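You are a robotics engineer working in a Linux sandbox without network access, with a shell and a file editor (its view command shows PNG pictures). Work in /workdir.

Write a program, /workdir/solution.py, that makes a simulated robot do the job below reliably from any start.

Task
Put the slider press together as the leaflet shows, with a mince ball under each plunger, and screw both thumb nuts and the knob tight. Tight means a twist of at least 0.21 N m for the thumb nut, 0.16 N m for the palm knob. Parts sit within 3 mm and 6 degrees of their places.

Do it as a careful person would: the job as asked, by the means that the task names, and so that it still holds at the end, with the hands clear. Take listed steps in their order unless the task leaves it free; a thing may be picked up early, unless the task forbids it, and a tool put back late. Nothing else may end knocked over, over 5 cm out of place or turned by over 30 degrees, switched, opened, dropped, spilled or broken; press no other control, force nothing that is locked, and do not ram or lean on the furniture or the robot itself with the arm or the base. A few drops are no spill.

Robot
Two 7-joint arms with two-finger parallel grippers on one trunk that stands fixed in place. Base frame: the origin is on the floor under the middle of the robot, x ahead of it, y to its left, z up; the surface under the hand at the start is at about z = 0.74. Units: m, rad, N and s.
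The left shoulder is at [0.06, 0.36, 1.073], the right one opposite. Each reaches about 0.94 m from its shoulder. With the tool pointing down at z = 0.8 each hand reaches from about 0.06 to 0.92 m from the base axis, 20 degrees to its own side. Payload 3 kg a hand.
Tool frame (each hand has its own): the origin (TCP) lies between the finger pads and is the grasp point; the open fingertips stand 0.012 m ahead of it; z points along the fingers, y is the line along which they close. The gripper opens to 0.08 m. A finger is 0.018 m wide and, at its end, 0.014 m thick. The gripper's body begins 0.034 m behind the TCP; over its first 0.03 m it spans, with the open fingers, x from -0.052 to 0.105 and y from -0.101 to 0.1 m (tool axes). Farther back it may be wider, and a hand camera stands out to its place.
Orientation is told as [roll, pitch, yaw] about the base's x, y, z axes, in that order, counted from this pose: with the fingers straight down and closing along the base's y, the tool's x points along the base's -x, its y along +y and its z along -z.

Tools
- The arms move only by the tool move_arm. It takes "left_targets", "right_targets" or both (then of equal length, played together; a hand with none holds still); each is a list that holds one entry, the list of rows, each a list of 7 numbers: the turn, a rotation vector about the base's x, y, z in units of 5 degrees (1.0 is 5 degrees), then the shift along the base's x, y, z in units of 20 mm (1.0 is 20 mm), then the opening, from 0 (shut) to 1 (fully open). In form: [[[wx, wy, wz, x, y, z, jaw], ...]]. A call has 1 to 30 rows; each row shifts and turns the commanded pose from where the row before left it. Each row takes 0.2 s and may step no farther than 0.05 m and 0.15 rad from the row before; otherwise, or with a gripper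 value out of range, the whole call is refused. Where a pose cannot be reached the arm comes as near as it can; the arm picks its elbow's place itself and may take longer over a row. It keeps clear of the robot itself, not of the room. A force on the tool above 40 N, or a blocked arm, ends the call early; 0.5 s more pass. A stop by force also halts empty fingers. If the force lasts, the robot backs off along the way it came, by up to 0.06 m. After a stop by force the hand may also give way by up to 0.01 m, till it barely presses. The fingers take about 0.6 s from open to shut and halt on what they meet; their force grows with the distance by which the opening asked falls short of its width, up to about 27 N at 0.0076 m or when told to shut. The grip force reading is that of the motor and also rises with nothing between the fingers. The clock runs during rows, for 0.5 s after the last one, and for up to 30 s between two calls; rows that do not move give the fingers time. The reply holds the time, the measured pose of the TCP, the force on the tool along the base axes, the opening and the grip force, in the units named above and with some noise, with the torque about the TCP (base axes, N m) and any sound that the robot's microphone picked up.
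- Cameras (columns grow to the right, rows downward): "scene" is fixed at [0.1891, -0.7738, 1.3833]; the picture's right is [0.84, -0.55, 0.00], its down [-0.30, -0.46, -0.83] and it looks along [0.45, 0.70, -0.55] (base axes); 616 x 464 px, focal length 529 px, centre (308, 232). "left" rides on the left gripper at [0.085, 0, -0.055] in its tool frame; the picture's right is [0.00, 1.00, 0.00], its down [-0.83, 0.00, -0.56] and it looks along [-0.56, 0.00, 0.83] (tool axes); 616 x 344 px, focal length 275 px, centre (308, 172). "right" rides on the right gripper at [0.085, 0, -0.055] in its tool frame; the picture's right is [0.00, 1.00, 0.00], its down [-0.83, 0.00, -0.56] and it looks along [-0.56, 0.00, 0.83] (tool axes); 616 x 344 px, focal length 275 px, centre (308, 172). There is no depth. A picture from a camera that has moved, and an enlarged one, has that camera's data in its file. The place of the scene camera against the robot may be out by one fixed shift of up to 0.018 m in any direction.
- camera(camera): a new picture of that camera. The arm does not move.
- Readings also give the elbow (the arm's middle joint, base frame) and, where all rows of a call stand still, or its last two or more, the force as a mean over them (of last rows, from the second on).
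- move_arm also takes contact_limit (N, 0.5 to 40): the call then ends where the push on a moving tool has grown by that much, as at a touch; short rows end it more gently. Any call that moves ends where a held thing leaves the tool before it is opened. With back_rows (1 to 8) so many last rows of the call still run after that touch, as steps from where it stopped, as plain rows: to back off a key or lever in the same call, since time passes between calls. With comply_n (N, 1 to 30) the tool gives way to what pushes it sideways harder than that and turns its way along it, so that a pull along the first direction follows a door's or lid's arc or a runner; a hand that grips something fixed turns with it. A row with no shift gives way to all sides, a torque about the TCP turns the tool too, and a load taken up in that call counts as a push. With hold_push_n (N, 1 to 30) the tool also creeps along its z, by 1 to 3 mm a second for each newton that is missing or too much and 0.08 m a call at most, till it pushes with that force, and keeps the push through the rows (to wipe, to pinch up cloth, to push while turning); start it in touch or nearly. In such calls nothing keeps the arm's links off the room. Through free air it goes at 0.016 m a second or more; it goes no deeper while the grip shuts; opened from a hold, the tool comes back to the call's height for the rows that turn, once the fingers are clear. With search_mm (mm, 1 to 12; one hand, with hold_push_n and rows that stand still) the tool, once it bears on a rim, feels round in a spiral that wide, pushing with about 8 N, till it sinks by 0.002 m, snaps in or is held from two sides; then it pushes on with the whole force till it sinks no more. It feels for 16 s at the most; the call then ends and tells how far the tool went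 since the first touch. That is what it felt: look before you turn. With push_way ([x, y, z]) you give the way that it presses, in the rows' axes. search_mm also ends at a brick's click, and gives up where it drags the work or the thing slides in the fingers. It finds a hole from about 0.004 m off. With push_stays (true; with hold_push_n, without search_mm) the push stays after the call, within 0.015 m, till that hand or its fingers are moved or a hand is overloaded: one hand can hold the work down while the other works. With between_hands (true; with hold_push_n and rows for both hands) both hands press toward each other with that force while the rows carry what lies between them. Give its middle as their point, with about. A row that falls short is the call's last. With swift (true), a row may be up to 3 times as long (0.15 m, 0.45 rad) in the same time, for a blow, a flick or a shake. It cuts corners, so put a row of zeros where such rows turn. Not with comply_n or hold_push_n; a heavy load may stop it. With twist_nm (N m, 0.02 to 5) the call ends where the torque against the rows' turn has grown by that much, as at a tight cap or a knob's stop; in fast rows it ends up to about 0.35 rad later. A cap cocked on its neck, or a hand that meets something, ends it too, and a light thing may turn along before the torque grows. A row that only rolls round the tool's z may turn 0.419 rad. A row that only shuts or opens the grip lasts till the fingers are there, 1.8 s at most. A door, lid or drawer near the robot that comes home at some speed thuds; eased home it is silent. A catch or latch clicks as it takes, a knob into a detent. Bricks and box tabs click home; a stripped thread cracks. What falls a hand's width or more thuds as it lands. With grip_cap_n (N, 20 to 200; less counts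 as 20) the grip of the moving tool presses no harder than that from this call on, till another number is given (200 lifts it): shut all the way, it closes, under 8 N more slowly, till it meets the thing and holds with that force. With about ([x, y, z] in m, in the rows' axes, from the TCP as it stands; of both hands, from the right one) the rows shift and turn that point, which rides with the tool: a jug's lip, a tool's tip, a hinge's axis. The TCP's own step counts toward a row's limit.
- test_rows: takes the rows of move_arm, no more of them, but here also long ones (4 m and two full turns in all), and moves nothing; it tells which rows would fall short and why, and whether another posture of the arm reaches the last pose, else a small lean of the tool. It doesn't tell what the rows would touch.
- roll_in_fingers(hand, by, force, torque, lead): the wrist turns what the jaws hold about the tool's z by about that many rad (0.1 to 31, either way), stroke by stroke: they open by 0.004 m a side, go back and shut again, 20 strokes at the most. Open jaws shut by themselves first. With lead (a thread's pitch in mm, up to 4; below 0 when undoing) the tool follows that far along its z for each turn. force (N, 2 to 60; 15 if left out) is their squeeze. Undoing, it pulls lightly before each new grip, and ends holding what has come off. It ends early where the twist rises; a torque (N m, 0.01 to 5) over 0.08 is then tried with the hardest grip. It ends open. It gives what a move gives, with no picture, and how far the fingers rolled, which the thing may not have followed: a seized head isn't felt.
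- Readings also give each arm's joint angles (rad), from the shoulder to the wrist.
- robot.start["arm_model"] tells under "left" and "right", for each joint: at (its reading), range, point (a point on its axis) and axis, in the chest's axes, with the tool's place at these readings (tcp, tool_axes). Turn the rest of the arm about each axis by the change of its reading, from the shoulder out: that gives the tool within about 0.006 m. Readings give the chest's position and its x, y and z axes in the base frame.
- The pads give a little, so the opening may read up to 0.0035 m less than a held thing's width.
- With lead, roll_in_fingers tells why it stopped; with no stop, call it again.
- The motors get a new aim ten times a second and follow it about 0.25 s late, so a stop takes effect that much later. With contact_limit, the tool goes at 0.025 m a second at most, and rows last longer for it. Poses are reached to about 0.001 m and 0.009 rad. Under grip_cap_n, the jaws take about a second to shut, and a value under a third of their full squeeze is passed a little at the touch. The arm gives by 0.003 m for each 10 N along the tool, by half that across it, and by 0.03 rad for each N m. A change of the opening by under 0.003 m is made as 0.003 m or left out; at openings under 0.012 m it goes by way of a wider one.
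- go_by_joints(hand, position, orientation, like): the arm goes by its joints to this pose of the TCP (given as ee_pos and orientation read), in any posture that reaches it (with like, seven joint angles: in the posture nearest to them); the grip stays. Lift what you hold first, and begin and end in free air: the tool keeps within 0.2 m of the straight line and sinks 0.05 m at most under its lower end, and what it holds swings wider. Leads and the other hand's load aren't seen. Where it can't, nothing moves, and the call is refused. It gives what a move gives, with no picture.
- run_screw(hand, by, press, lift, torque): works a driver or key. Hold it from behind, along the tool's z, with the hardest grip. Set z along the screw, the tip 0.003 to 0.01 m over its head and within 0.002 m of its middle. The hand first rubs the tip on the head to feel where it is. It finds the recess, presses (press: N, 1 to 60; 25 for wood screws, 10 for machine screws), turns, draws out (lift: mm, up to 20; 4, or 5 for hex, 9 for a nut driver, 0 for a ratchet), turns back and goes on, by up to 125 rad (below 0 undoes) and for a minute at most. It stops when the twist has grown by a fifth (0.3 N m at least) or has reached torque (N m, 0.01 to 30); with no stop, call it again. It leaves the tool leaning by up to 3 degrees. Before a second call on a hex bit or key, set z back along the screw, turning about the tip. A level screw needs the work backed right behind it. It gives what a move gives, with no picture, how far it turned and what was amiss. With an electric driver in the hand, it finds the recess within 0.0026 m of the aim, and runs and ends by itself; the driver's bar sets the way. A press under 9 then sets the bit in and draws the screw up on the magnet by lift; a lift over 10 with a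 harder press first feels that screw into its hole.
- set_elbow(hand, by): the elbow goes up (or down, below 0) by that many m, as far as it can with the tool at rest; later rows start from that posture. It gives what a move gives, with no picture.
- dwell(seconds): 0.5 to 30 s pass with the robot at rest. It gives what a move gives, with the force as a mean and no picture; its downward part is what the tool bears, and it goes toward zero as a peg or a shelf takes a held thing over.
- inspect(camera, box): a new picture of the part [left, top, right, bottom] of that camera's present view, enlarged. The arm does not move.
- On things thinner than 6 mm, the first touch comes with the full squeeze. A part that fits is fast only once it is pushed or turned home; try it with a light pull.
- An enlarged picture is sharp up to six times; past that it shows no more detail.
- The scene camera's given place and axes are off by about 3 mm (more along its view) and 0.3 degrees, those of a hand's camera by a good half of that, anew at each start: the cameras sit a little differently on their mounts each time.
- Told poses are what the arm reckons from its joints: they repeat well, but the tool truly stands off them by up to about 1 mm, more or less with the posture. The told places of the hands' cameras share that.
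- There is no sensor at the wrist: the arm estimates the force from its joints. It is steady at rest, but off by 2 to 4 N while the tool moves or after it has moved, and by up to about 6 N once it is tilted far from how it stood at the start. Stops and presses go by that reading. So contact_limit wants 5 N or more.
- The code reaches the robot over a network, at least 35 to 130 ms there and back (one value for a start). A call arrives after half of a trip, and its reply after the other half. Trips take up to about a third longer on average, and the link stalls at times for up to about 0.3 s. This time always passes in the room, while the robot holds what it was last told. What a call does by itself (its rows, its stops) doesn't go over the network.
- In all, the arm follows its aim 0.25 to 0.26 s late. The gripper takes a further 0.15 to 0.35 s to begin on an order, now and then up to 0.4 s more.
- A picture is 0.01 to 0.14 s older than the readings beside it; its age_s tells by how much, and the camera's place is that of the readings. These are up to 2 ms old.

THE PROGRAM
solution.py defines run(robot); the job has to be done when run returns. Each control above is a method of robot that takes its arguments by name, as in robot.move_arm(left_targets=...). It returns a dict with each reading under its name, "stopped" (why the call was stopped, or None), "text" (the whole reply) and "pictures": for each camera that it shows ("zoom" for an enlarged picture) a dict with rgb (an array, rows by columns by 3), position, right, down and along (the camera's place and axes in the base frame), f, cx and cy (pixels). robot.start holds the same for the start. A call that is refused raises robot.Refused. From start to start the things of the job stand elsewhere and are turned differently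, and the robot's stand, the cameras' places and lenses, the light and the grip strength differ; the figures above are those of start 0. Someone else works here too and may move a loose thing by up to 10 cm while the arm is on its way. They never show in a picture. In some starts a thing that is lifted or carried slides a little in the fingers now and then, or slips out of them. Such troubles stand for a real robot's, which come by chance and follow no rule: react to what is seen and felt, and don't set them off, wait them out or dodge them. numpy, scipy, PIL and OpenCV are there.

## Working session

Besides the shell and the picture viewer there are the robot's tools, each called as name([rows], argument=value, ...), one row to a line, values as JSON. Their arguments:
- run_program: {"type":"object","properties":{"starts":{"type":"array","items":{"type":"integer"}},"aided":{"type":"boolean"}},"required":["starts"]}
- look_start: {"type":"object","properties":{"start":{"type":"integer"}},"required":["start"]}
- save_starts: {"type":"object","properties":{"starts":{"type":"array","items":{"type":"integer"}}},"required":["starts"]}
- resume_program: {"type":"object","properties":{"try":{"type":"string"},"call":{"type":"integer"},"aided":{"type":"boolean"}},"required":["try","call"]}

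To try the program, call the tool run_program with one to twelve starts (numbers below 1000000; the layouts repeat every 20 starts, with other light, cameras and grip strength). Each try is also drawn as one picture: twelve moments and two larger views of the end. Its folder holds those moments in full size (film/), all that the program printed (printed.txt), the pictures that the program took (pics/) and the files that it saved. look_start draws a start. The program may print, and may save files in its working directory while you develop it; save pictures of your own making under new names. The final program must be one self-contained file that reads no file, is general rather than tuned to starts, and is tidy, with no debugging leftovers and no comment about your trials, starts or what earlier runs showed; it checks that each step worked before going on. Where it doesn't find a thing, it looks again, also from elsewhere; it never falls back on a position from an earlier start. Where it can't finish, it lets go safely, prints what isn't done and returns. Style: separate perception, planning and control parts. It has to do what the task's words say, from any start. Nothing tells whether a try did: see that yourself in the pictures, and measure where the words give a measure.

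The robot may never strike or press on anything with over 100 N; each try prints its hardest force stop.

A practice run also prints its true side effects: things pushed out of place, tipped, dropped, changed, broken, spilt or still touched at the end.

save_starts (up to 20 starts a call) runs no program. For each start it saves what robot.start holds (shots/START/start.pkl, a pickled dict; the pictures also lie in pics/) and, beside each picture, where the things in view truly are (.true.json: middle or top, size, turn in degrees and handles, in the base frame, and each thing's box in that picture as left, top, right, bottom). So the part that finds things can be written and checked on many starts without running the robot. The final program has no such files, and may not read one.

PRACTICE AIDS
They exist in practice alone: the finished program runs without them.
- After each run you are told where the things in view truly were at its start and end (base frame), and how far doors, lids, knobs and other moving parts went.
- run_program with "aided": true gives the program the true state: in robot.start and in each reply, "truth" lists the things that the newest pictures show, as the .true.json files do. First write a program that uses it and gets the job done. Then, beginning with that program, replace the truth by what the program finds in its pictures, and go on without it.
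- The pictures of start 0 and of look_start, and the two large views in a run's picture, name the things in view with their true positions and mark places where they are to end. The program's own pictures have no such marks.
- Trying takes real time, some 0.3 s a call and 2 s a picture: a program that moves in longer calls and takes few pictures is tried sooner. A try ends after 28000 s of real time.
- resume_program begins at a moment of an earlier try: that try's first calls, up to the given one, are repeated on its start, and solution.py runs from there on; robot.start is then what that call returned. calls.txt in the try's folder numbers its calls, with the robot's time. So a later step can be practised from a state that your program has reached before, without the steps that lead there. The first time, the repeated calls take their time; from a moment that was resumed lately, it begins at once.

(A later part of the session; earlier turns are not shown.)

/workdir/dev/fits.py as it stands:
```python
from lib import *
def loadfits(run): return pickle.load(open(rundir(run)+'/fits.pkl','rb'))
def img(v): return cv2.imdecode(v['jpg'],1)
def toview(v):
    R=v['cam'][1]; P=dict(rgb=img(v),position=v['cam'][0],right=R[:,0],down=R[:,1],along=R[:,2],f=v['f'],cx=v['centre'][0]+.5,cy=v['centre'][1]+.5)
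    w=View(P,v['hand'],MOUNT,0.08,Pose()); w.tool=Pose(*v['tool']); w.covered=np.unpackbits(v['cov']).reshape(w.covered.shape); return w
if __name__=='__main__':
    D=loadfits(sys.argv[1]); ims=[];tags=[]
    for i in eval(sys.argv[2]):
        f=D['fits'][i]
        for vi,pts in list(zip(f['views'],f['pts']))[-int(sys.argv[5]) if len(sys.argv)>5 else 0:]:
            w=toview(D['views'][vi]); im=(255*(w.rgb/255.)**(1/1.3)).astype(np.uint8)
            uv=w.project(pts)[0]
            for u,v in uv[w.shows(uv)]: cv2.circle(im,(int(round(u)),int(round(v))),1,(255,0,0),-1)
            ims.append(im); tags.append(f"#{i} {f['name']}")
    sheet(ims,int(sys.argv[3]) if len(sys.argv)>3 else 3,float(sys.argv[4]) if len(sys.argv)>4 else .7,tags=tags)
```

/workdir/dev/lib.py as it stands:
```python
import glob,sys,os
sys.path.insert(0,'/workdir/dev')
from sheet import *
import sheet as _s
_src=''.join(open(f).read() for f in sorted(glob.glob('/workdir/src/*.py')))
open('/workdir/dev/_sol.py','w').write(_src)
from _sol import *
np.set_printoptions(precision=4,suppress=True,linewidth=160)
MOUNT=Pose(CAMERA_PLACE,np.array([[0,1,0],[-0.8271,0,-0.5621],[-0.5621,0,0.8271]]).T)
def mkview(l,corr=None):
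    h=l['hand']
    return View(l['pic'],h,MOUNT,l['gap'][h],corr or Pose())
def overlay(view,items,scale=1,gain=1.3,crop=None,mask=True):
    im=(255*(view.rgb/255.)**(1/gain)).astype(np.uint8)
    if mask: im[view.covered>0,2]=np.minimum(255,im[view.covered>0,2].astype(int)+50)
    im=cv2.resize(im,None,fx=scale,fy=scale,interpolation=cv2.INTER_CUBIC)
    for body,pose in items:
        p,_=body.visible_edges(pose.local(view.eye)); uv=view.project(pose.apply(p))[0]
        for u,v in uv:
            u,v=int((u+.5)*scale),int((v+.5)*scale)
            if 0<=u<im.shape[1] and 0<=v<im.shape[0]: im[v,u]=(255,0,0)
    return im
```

View /workdir/runs/011_start12/film.png

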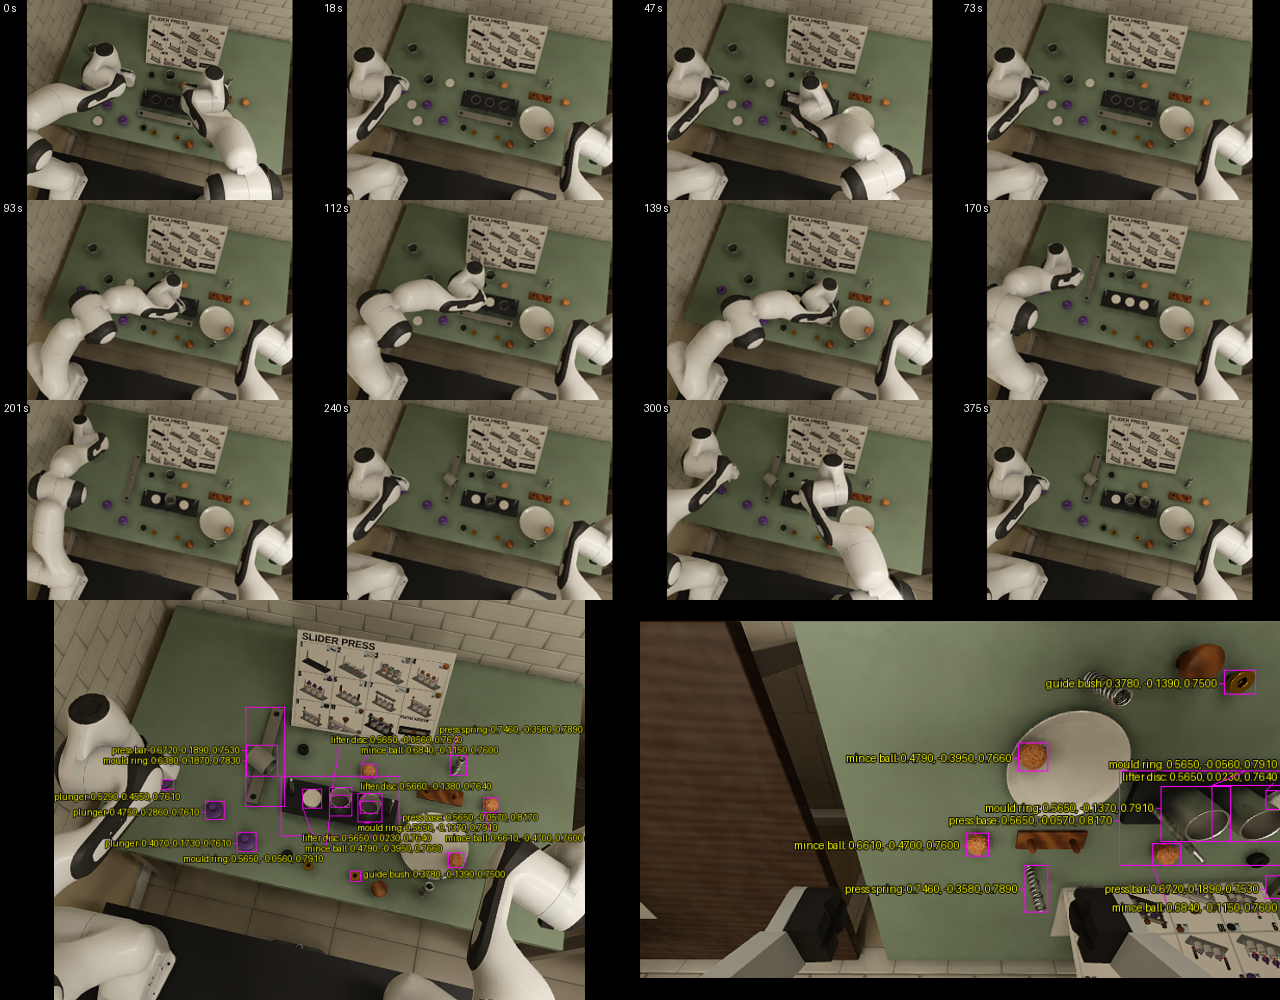

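```bash
cd /workdir && for r in 011_start0 011_start1; do echo == $r; grep -E "left the tool|SLID|thud|MISHAP|ASTRAY|TAKE|PUTDOWN" runs/$r/trace.txt | cut -c1-170 | sed 's/stopped in //' | tail -n +1 | awk '/TAKE/{t=$0;next}{if(t!=""){print t;t=""} print}' ; done; grep -E "SLID" runs/011_start2/trace.txt runs/011_start12/trace.txt
```

```text
== 011_start0
[117 165] TAKE bar left [452.4 -42.6 740. ] yaw-86 lean0
[129 186] PUTDOWN bar [450. 290. 740.]
[255 324] TAKE ball right [ 570.2 -452.4  747.2] yaw-7 lean0
[258 329] MISHAP the mince ball is not where it was
[427 538] TAKE bar left [448.1 291.9 740. ] yaw-56 lean0
[446 561]     SLID [-2.2 -0.2 14.4] tilt0.6
[460 574] TAKE bush left [430.2 213.4 740. ] yaw-22 lean0
[498 613]     SLID [ 0.8 -0.4 24. ] tilt2.1
[511 631] MISHAP the guide bush does not go into its place
[512 632] PUTDOWN bush [590. 110. 740.]
[514 637] MISHAP the left arm did not get where it was sent
[515 638] PUTDOWN bush [650. 110. 740.]
[546 674] TAKE bush left [649.2 111.1 740. ] yaw7 lean0
[570 706] MISHAP the place for the guide bush is not where it was
[571 707] PUTDOWN bush [490.  10. 740.]
[574 710]     SLID [-2.8 -0.8 26.2] tilt7.2
[624 772] TAKE bush right [ 469.7 -262.3  740. ] yaw15 lean0
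[676 830] MISHAP the guide bush does not go into its place
[677 831] PUTDOWN bush [ 590. -290.  740.]
[680 836]     SLID [ 1.1  0.1 22.5] tilt2.8
[681 836]     SLID [ 2.8 -0.1 23.4] tilt8.7
[708 868] TAKE bush right [ 589.7 -289.9  740. ] yaw98 lean0
[710 878] MISHAP the right arm did not get where it was sent
[711 882] MISHAP the right arm did not get where it was sent
[730 901] TAKE bush right [ 589.9 -290.2  740. ] yaw98 lean0
[762 942]     SLID [ 1.1 -0.1 25.1] tilt4.3
[769 949]     SLID [ 2.7 -0.  24.4] tilt8.7
[782 965] MISHAP the guide bush does not go into its place
[783 966] PUTDOWN bush [ 590. -290.  740.]
[813 999] TAKE bush right [ 589.4 -289.4  740. ] yaw98 lean0
[844 1038]     SLID [ 0.7 -0.1 25.7] tilt3.9
[850 1045]     SLID [ 1.6 -0.2 25.5] tilt6.7
[865 1060]     SLID [ 2.  -0.1 24.8] tilt9.4
[872 1067] MISHAP the guide bush does not go into its place
[873 1068] PUTDOWN bush [ 590. -290.  740.]
== 011_start1
[114 175] TAKE bar left [ 425.5 -142.   740. ] yaw-89 lean0
[124 192]     move l [ 424.6 -141.6   33. ] F [1.3 1.2 0.7] Tz-0.13 gap22.5 gf0 row 2 (left hand): the held thing left the tool
[124 192] MISHAP the left arm did not get where it was sent
[126 202]     move l [687.4 339.2 350.4] F [1.  0.8 0.1] Tz-0.13 gap79.8 gf0  heard: thud
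[169 258] TAKE ring left [525.4 316.1 740. ] yaw-7 lean0
[186 279]     SLID [ 0.5 -0.  55.8] tilt0.5
[370 489] TAKE spring right [ 640.9 -577.6  740. ] yaw-23 lean0
[389 510]     SLID [-1.8  2.2 97. ] tilt0.2
[398 523] TAKE spring right [ 643.9 -364.7  753.9] yaw5 lean0
[411 541] PUTDOWN spring [ 714.6 -518.4  752. ]
[420 551] TAKE spring right [ 706.2 -422.   753.5] yaw-84 lean44
[476 632] MISHAP the spring does not go into its place
[477 633] PUTDOWN spring [ 550. -350.  740.]
[536 714] TAKE bar left [505.5 364.3 740. ] yaw7 lean0
[555 738]     SLID [-1.8  0.3 16.1] tilt0.4
[567 751] TAKE bush left [338.6 128.7 740. ] yaw-38 lean0
[576 761]     move l [336.6 126.9  45.8] F [ 0.7  0.8 -0.4] Tz-0.11 gap0.0 gf20 row 3 (left hand): the held thing left the tool
[576 761] MISHAP the left arm did not get where it was sent
[603 794] TAKE bush left [339.9 132.2 740. ] yaw-38 lean0
[620 816]     SLID [-1.7  0.1 28.3] tilt1.5
[656 860] MISHAP the guide bush does not go into its place
[657 861] PUTDOWN bush [550.  70. 740.]
[689 899] TAKE bush left [548.6  71.2 740. ] yaw-82 lean0
[742 966] MISHAP the guide bush does not go into its place
[743 967] PUTDOWN bush [510.  70. 740.]
[775 1003] MISHAP the base was not found
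[799 1032] TAKE bush left [509.1  71.3 740. ] yaw-82 lean0
[853 1100] MISHAP the guide bush does not go into its place
[854 1101] PUTDOWN bush [510.  70. 740.]
[858 1106]     SLID [-0.3  0.4 23.9] tilt2.5
runs/011_start2/trace.txt:[58 90]     SLID [ 0.2 -0.1 17.8] tilt1.2
runs/011_start2/trace.txt:[172 265]     SLID [ 4.1  0.  18.1] tilt15.5
runs/011_start12/trace.txt:[58 89]     SLID [-0.1  0.1 16.3] tilt1.2
runs/011_start12/trace.txt:[194 256]     SLID [-0.6  0.4 56.2] tilt1.5
```

```bash
cd /workdir; awk -F'[][ ]' '$2>=427 && $2<=514' runs/011_start0/trace.txt | cut -c1-190 | sed 's/stopped in //'
```

```text
[427 538]     fit#98 part spring sup0.82 n302 d [ 0.5 -0.1 -1.8] rot [-0.  -0.4 -0. ]
[427 538]     SEATED spring [ 0.4 -0.7  1.8] tilt0.4 true-[ -2.8 271.    2. ] tilt0
[427 538] TAKE bar left [448.1 291.9 740. ] yaw-56 lean0
[428 542]     elbow out [ -71.  -343.9 1371.9] 0.037
[429 543]     set_ r [ 379.4 -497.2  361.2] F [-0.1  0.1 -1.8] Tz-0.08 gap31.7 gf0 
[432 546]     fit#99 part bar sup0.84 n330 d [-0.4  0.6  1.1] rot [0. 0. 0.]
[434 550]     move l [448.2 295.3  13.1] F [ 0.8 -0.4 -0.3] Tz-0.17 gap49.9 gf0 
[434 550]     feel short-0.7 drift [ -0.3   0.4 -32.6]
[435 550]     fit#100 part bar sup0.83 n469 d [-0.1 -0.   0.1] rot [-0. -0. -0.]
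[437 552]     lineup 2 [-0.1  0.4 -0.9] [-0.5  0.2 -0.2] yaw-56
[438 554]     move l [448.1 294.3  12.9] F [ 0.6  0.2 -0.5] Tz-0.10 gap35.8 gf27 
[439 554]     fit#101 held bar sup0.70 n115 d [-0.2 -0.2 -0.2] rot [-0.1  0.   0.2]
[439 554]     fit#102 held bar sup0.71 n115 d [0.3 0.  0. ] rot [-0.1 -0.  -0. ]
[440 555] INSERT bar 0
[445 561]     fit#103 mark  sup0.92 n106 d [-2.6 -0.2 -0.5] rot [ 0.  -0.  -0.2]
[446 561]     fit#104 held bar sup0.80 n114 d [-1.4  0.1  0.9] rot [-0.   0.5  0. ]
[446 561]     SLID [-2.2 -0.2 14.4] tilt0.6
[447 561]     fit#105 held bar sup0.82 n116 d [-0.6  0.1  0.2] rot [-0.2  0.3 -0. ]
[450 564]     lineup 3 [-0.2 -0.   3.8] [ 0.1 -0.  -0.2] yaw-89
[451 566]     move l [582.6 -86.9 147.3] F [ 0.  -1.1 -4.5] Tz-0.17 gap35.8 gf27 
[451 566]     feel short-0.8 drift [  0.2   0.  -28.1]
[456 571]     lineup 5 [ 0.5  0.5 -0. ] [ 0.1 -0.  -0.2] yaw-89
[457 572]     move l [582.9 -86.8 130. ] F [ 1.  -0.7 -5.7] Tz-0.19 gap35.8 gf27 
[457 572]     feel short-0.1 drift [-0.2 -0.4 -2.1]
[458 573]     move l [583.  -86.8 130.1] F [ 0.8 -0.4 -0.1] Tz-0.13 gap43.8 gf0 
[460 574]     fit#106 part bar sup0.90 n284 d [2.2 0.4 0.1] rot [-0.  -0.2 -0.5]
[460 574]     SEATED bar [-2.2  0.4 -0.1] tilt0.2 true-[0.4 4.6 7.1] tilt0
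[460 574] TAKE bush left [430.2 213.4 740. ] yaw-22 lean0
[463 579]     fit#107 part bush sup0.81 n265 d [-0.6  0.4  0.6] rot [0. 0. 0.]
[465 582]     move l [429.7 217.3  25.6] F [ 1.2 -1.2 -0.1] Tz-0.07 gap41.0 gf0 
[465 582]     feel short0.5 drift [  0.    0.4 -19.3]
[466 582]     fit#108 part bush sup0.86 n546 d [ 0.3 -0.2 -0.4] rot [0. 0. 0.]
[468 584]     lineup 2 [ 0.2  0.4 -0.6] [-0.2  0.1 -0.2] yaw-22
[469 585]     move l [430.6 215.8  24.6] F [ 1.1 -1.5 -0.3] Tz-0.16 gap26.9 gf27 
[470 585]     fit#109 held bush sup0.91 n182 d [-0.   0.4 -0. ] rot [-0.1 -0.  -0. ]
[470 585]     fit#110 held bush sup0.85 n183 d [-0.  -0.  -0.1] rot [ 0.2 -0.8  0. ]
[471 586] INSERT bush -0.135
[476 590]     fit#111 mark  sup0.66 n176 d [-0.7  1.4  0.2] rot [0. 0. 0.]
[477 590]     fit#112 held bush sup0.84 n186 d [-0.4 -0.   0.2] rot [-0.1 -0.1 -0. ]
[480 594]     lineup 3 [-0.   0.2  2.8] [-0.2  0.  -0.2] yaw-15
[481 596]     move l [581.8  46.8 153.9] F [ 0.3 -0.5  0.2] Tz-0.15 gap26.6 gf26 row 8 (left hand): TOUCH
[481 596]     feel short12.1 drift [  0.1  -0.1 -30.2]
[487 600]     fit#113 mark  sup0.68 n176 d [-0.2  0.1  0.2] rot [0. 0. 0.]
[488 600]     fit#114 held bush sup0.87 n186 d [-0.3 -0.2 -0.1] rot [ 0.4 -1.2 -0. ]
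[491 604]     lineup 3 [-0.2 -0.3  4.9] [-0.2 -0.3  0.2] yaw-15
[492 606]     move l [581.8  46.7 153.9] F [ 0.3 -0.6 -1.2] Tz-0.16 gap26.6 gf27 row 9 (left hand): TOUCH
[492 606]     feel short12.1 drift [  0.1   0.1 -32.3]
[494 608]     fit#115 held bush sup0.85 n185 d [ 0.  -0.2 -0.2] rot [ 0.5 -0.6  0. ]
[495 609]     lineup 1 [0.  0.5 8.1] [ 0.1 -0.   0.2] yaw-15
[496 612]     move l [583.   46.9 154. ] F [-0.1 -0.9  0.7] Tz-0.17 gap26.6 gf27 row 9 (left hand): TOUCH
[496 612]     feel short12.2 drift [ -0.5  -0.4 -35.4]
[498 613]     fit#116 held bush sup0.86 n184 d [ 0.8 -0.1 -0.4] rot [0.2 2.1 0. ]
[498 613]     SLID [ 0.8 -0.4 24. ] tilt2.1
[499 613]     fit#117 held bush sup0.86 n184 d [-0. -0.  0.] rot [-0.   0.1 -0. ]
[500 615]     lineup 1 [0.1 0.1 8.5] [-0.   0.1 -0.2] yaw-15
[501 618]     move l [581.4  47.2 148.6] F [ 0.6 -1.2 -2.8] Tz-0.14 gap26.6 gf27 row 10 (left hand): TOUCH
[501 618]     feel short7.2 drift [  0.7   0.2 -40.8]
[503 619]     fit#118 held bush sup0.88 n185 d [-0.1  0.   0. ] rot [-0.2  0.1 -0. ]
[505 621]     lineup 2 [-0.2 -0.3  7.7] [-0.1  0.1 -0.1] yaw-15
[506 624]     move l [581.7  47.4 148.4] F [ 0.8 -1.  -2.4] Tz-0.27 gap26.6 gf27 row 10 (left hand): TOUCH
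[506 624]     feel short7.3 drift [  0.4   0.2 -39.9]
[508 626]     fit#119 held bush sup0.84 n187 d [-0.1  0.  -0.1] rot [-0.1 -0.2 -0. ]
[509 627]     lineup 1 [-0.2  0.4 10.2] [-0.1 -0.2 -0.1] yaw-15
[510 630]     move l [581.5  46.5 148.9] F [ 0.3 -0.7 -1.7] Tz-0.01 gap26.6 gf27 row 10 (left hand): TOUCH
[510 630]     feel short7.6 drift [ -0.2   0.5 -42.1]
[511 631] MISHAP the guide bush does not go into its place
[512 632] PUTDOWN bush [590. 110. 740.]
[514 637]     move l [598.9 107.7  76.2] F [ 0.2 -1.1 -0.8] Tz-0.14 gap26.6 gf27 row 14 (left hand): the force on the tool passed its limit at 46 N (the readings are from after th
[514 637] MISHAP the left arm did not get where it was sent
```

```bash
cd /workdir && python3 dev/fits.py 011_start0 "[100,101,103,104,106,111]" 2 1.0 1
```

```text
Traceback (most recent call last):
  File "/workdir/dev/fits.py", line 8, in <module>
    D=loadfits(sys.argv[1]); ims=[];tags=[]
  File "/workdir/dev/fits.py", line 2, in loadfits
    def loadfits(run): return pickle.load(open(rundir(run)+'/fits.pkl','rb'))
                                               ~~~~~~^^^^^
  File "/workdir/dev/sheet.py", line 12, in rundir
    a=str(n).split(':'); return glob.glob(f'/workdir/runs/{int(a[0]):03d}_'+('start'+a[1] if len(a)>1 else '*'))[0]
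                                                           ~~~^^^^^^
ValueError: invalid literal for int() with base 10: '011_start0'
```

View /workdir/v/a.png

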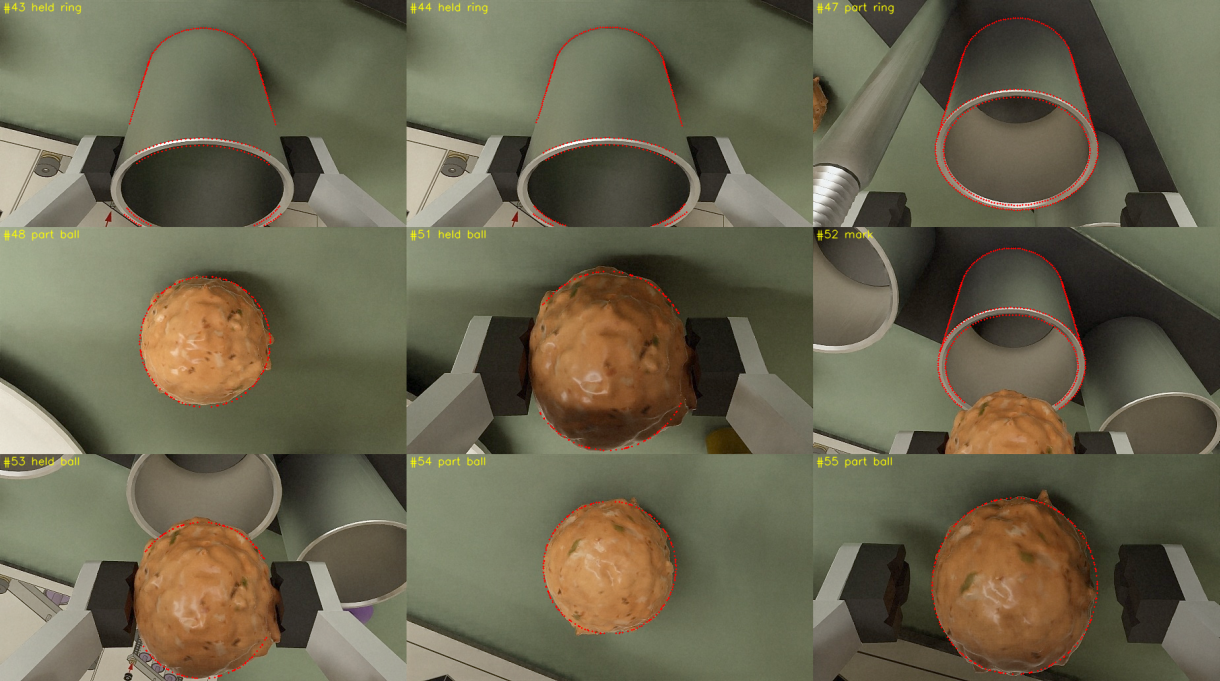

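```bash
cd /workdir && python3 dev/fits.py 11:0 "[99,101,103,104,106,111]" 2 1.0 1
```

```text
(no output)
```

View /workdir/v/a.png

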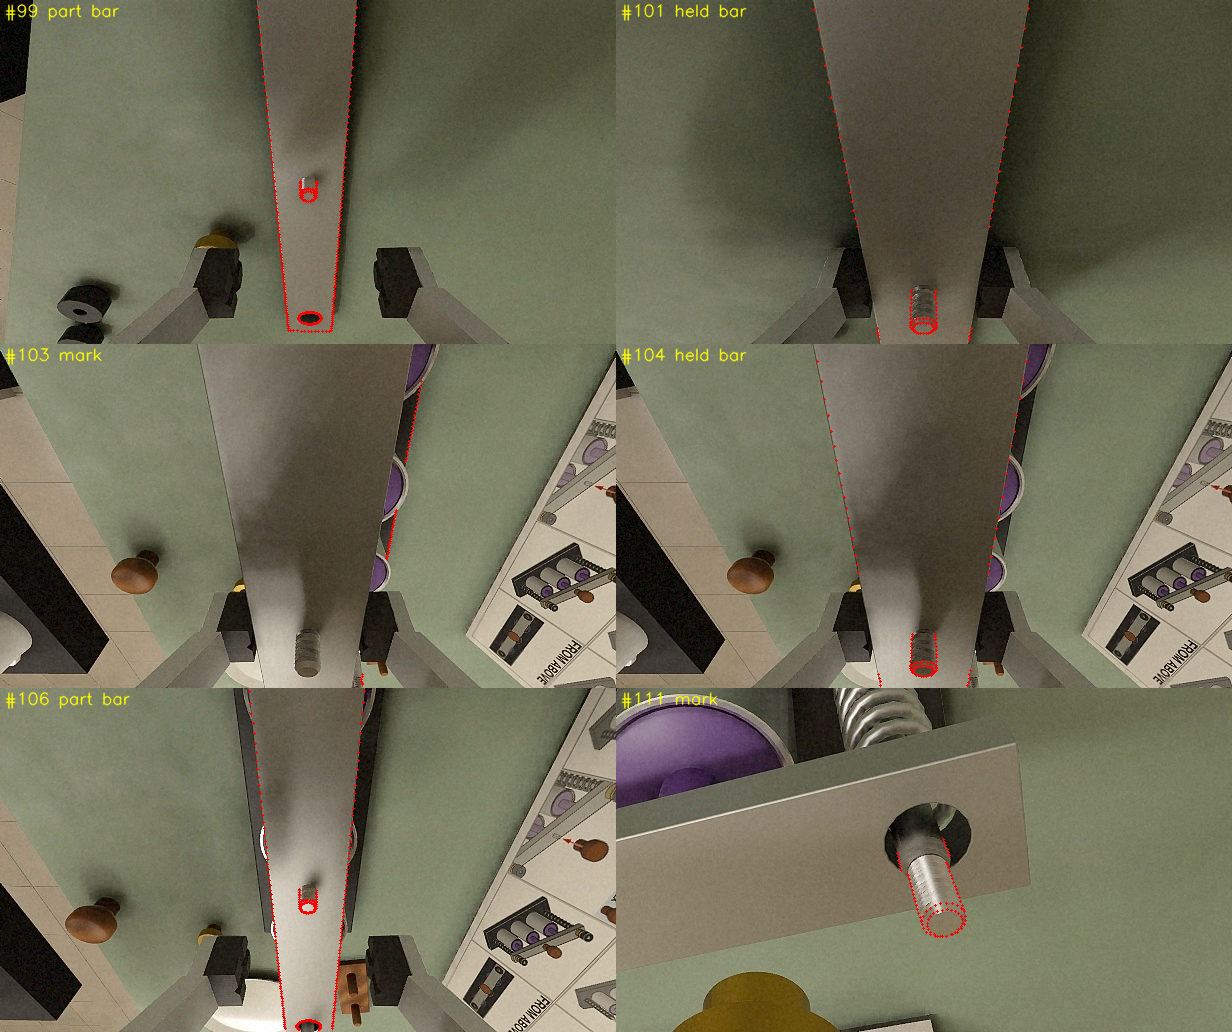

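```bash
cd /workdir && cat > dev/tr.sh <<'EOF'
#!/bin/bash
# usage: tr.sh RUN from to  : trace lines between call numbers
awk -F'[][ ]' -v a=$2 -v b=$3 '$2>=a && $2<=b' /workdir/runs/$1/trace.txt | sed 's/stopped in //; s/  */ /g' | cut -c1-${4:-170}
EOF
dev/tr.sh 011_start0 255 258; dev/tr.sh 011_start0 708 711 330; echo; dev/tr.sh 011_start1 398 450
```

```text
[255 324] SEATED ball [ 0. 0. -0.] tilt0.0 true-[0.1 1. 0.8] tilt0
[255 324] TAKE ball right [ 570.2 -452.4 747.2] yaw-7 lean0
[258 329] fit#58 part ball sup0.38 n154 d [ 1.3 -0.4 -0. ] rot [0. 0. 0.]
[258 329] MISHAP the mince ball is not where it was
[708 868] SURVEY base [582.1 -81.3 740. ] -89.7 missing {} []
[708 868] TAKE bush right [ 589.7 -289.9 740. ] yaw98 lean0
[710 878] MISHAP the right arm did not get where it was sent
[711 882] MISHAP the right arm did not get where it was sent

[398 523] fit#90 part spring sup0.79 n299 d [ 1.1 -1.8 -1.3] rot [-0. -0.3 0. ]
[398 523] SEATED spring [2.3 0.1 1.3] tilt0.3 true-[-0.8 -2.6 1.3] tilt0
[398 523] TAKE spring right [ 643.9 -364.7 753.9] yaw5 lean0
[403 532] fit#91 part spring sup0.68 n901 d [-0.2 0.4 0.3] rot [ 0. -0.1 2.5]
[405 536] move r [ 691.6 -363.8 16.7] F [ 1.8 -0.4 0.7] Tz0.00 gap38.2 gf0 
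[405 536] feel short-0.7 drift [ -0.8 0. -28.1]
[406 536] fit#92 part spring sup0.73 n1212 d [ 0.4 -0.1 0.2] rot [-0. -0.1 -0.1]
[408 538] lineup 2 [ 0.3 -1. -0.4] [-0.1 0.2 -0.1] yaw3
[409 540] move r [ 692.1 -361.7 16.8] F [ 1.5 -0.6 0.6] Tz-0.02 gap23.9 gf34 
[410 540] fit#93 held spring sup0.84 n276 d [-0. 0.8 -0. ] rot [-0. -0. -0.]
[410 540] fit#94 held spring sup0.87 n271 d [ 0.3 -0. -0.4] rot [ 0. 0.1 -0. ]
[411 541] PUTDOWN spring [ 714.6 -518.4 752. ]
[413 545] elbow out [ 324.1 -450. 1242.9] 0.044
[414 546] set_ r [ 711. -471.3 39.8] F [ 0.2 0.7 -0.5] Tz0.05 gap23.9 gf33 
[415 546] fit#95 held spring sup0.76 n276 d [-0.1 0. 0.2] rot [-0. -0.2 -0. ]
[417 549] move r [ 710.8 -470.1 16.7] F [ 0.6 -0.4 -0.4] Tz0.16 gap23.9 gf33 row 7 (right hand): TOUCH
[417 549] feel short3.8 drift [ 0.6 -0.6 -14.6]
[418 550] move r [ 710.3 -469.8 16.6] F [ 0.2 -0.2 -0.2] Tz0.08 gap32.0 gf0 
[420 551] fit#96 part spring sup0.72 n467 d [-0.3 -0.9 -0.9] rot [ 0. 0.3 -0.1]
[420 551] TAKE spring right [ 706.2 -422. 753.5] yaw-84 lean44
[426 562] fit#97 part spring sup0.66 n811 d [1.2 1.6 1.6] rot [ 0.2 0.4 -0.2]
[428 566] move r [ 716. -504.7 19.9] F [-0.1 -0.8 1.1] Tz0.05 gap38.0 gf0 
[428 566] feel short1.0 drift [ -0. -0.3 -25. ]
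[429 566] fit#98 part spring sup0.66 n1316 d [-0.6 -0.2 -0.5] rot [ 0.1 0.1 -0.1]
[431 568] lineup 2 [-0.3 0.2 -0.4] [-0.1 -0. -0. ] yaw-84
[432 570] move r [ 716.6 -506.1 18.4] F [-0.2 -0.8 1.5] Tz0.03 gap23.9 gf33 
[433 570] fit#99 held spring sup0.67 n476 d [0.2 0.5 0.2] rot [ 0.2 0. -0.3]
[433 570] fit#100 held spring sup0.70 n478 d [-0.1 -0. 0.2] rot [ 0. 0.1 -0. ]
[434 571] INSERT spring 0.135
[440 581] fit#101 mark sup0.45 n125 d [-1.9 -1.1 1.7] rot [0. 0. 0.]
[441 581] fit#102 held spring sup0.83 n479 d [-0.1 -0.2 0.2] rot [ 0.1 -0.2 -0.1]
[443 584] lineup 2 [0.1 0.4 6.2] [ 0. -0.2 0.2] yaw16
[444 587] move r [ 518.6 -277.8 194.7] F [-1.9 0. 1. ] Tz0.08 gap23.9 gf33 
[444 587] feel short71.0 drift [ -0.1 -0.1 -55.6]
[447 591] elbow out [ 87.8 -392.1 1396.8] 0.038
[448 592] set_ r [ 508.9 -244.2 263.5] F [-1.3 -1.1 0.9] Tz0.04 gap23.9 gf32 
```

```bash
cd /workdir && dev/tr.sh 011_start1 449 476 | grep -E "move|feel|MISH"; sed -n '444,445p' runs/011_start1/calls.txt | cut -c1-600; sed -n '709,711p' runs/011_start0/calls.txt | cut -c1-400; cat dev/fits.py; cat dev/lib.py | head -60
```

```text
[454 598] move r [ 519. -277.8 198.8] F [-1.1 -1.2 1. ] Tz0.07 gap23.9 gf33 
[454 598] feel short75.0 drift [ 0.4 0. -54.2]
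[458 604] move r [ 519.6 -278.6 193.8] F [-1.8 -0.9 1.9] Tz0.05 gap23.9 gf33 
[458 604] feel short70.3 drift [ 0.8 -0.7 -58.2]
[463 612] move r [ 518.5 -278.9 193.1] F [-1.2 0.8 0.9] Tz0.02 gap23.9 gf33 
[463 612] feel short69.8 drift [ 1.5 -0.5 -57.1]
[467 619] move r [ 518.3 -277.4 193.4] F [-1.2 0.1 1.9] Tz-0.01 gap23.9 gf33 
[467 619] feel short70.1 drift [ 0.4 -0. -58.1]
[475 629] move r [ 520. -279.9 186.7] F [-2.2 0. 1.1] Tz0.05 gap23.9 gf33 
[475 629] feel short63.6 drift [ 2.8 -0.7 -57.2]
[476 632] MISHAP the spring does not go into its place
444 587.3 s move_arm
445 589.4 s move_arm
709 873.7 s test_rows
710 877.9 s move_arm
711 881.8 s move_arm
from lib import *
def loadfits(run): return pickle.load(open(rundir(run)+'/fits.pkl','rb'))
def img(v): return cv2.imdecode(v['jpg'],1)
def toview(v):
    R=v['cam'][1]; P=dict(rgb=img(v),position=v['cam'][0],right=R[:,0],down=R[:,1],along=R[:,2],f=v['f'],cx=v['centre'][0]+.5,cy=v['centre'][1]+.5)
    w=View(P,v['hand'],MOUNT,0.08,Pose()); w.tool=Pose(*v['tool']); w.covered=np.unpackbits(v['cov']).reshape(w.covered.shape); return w
if __name__=='__main__':
    D=loadfits(sys.argv[1]); ims=[];tags=[]
    for i in eval(sys.argv[2]):
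        f=D['fits'][i]
        for vi,pts in list(zip(f['views'],f['pts']))[-int(sys.argv[5]) if len(sys.argv)>5 else 0:]:
            w=toview(D['views'][vi]); im=(255*(w.rgb/255.)**(1/1.3)).astype(np.uint8)
            uv=w.project(pts)[0]
            for u,v in uv[w.shows(uv)]: cv2.circle(im,(int(round(u)),int(round(v))),1,(255,0,0),-1)
            ims.append(im); tags.append(f"#{i} {f['name']}")
    sheet(ims,int(sys.argv[3]) if len(sys.argv)>3 else 3,float(sys.argv[4]) if len(sys.argv)>4 else .7,tags=tags)
import glob,sys,os
sys.path.insert(0,'/workdir/dev')
from sheet import *
import sheet as _s
_src=''.join(open(f).read() for f in sorted(glob.glob('/workdir/src/*.py')))
open('/workdir/dev/_sol.py','w').write(_src)
from _sol import *
np.set_printoptions(precision=4,suppress=True,linewidth=160)
MOUNT=Pose(CAMERA_PLACE,np.array([[0,1,0],[-0.8271,0,-0.5621],[-0.5621,0,0.8271]]).T)
def mkview(l,corr=None):
    h=l['hand']
    return View(l['pic'],h,MOUNT,l['gap'][h],corr or Pose())
def overlay(view,items,scale=1,gain=1.3,crop=None,mask=True):
    im=(255*(view.rgb/255.)**(1/gain)).astype(np.uint8)
    if mask: im[view.covered>0,2]=np.minimum(255,im[view.covered>0,2].astype(int)+50)
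    im=cv2.resize(im,None,fx=scale,fy=scale,interpolation=cv2.INTER_CUBIC)
    for body,pose in items:
        p,_=body.visible_edges(pose.local(view.eye)); uv=view.project(pose.apply(p))[0]
        for u,v in uv:
            u,v=int((u+.5)*scale),int((v+.5)*scale)
            if 0<=u<im.shape[1] and 0<=v<im.shape[0]: im[v,u]=(255,0,0)
    return im
```

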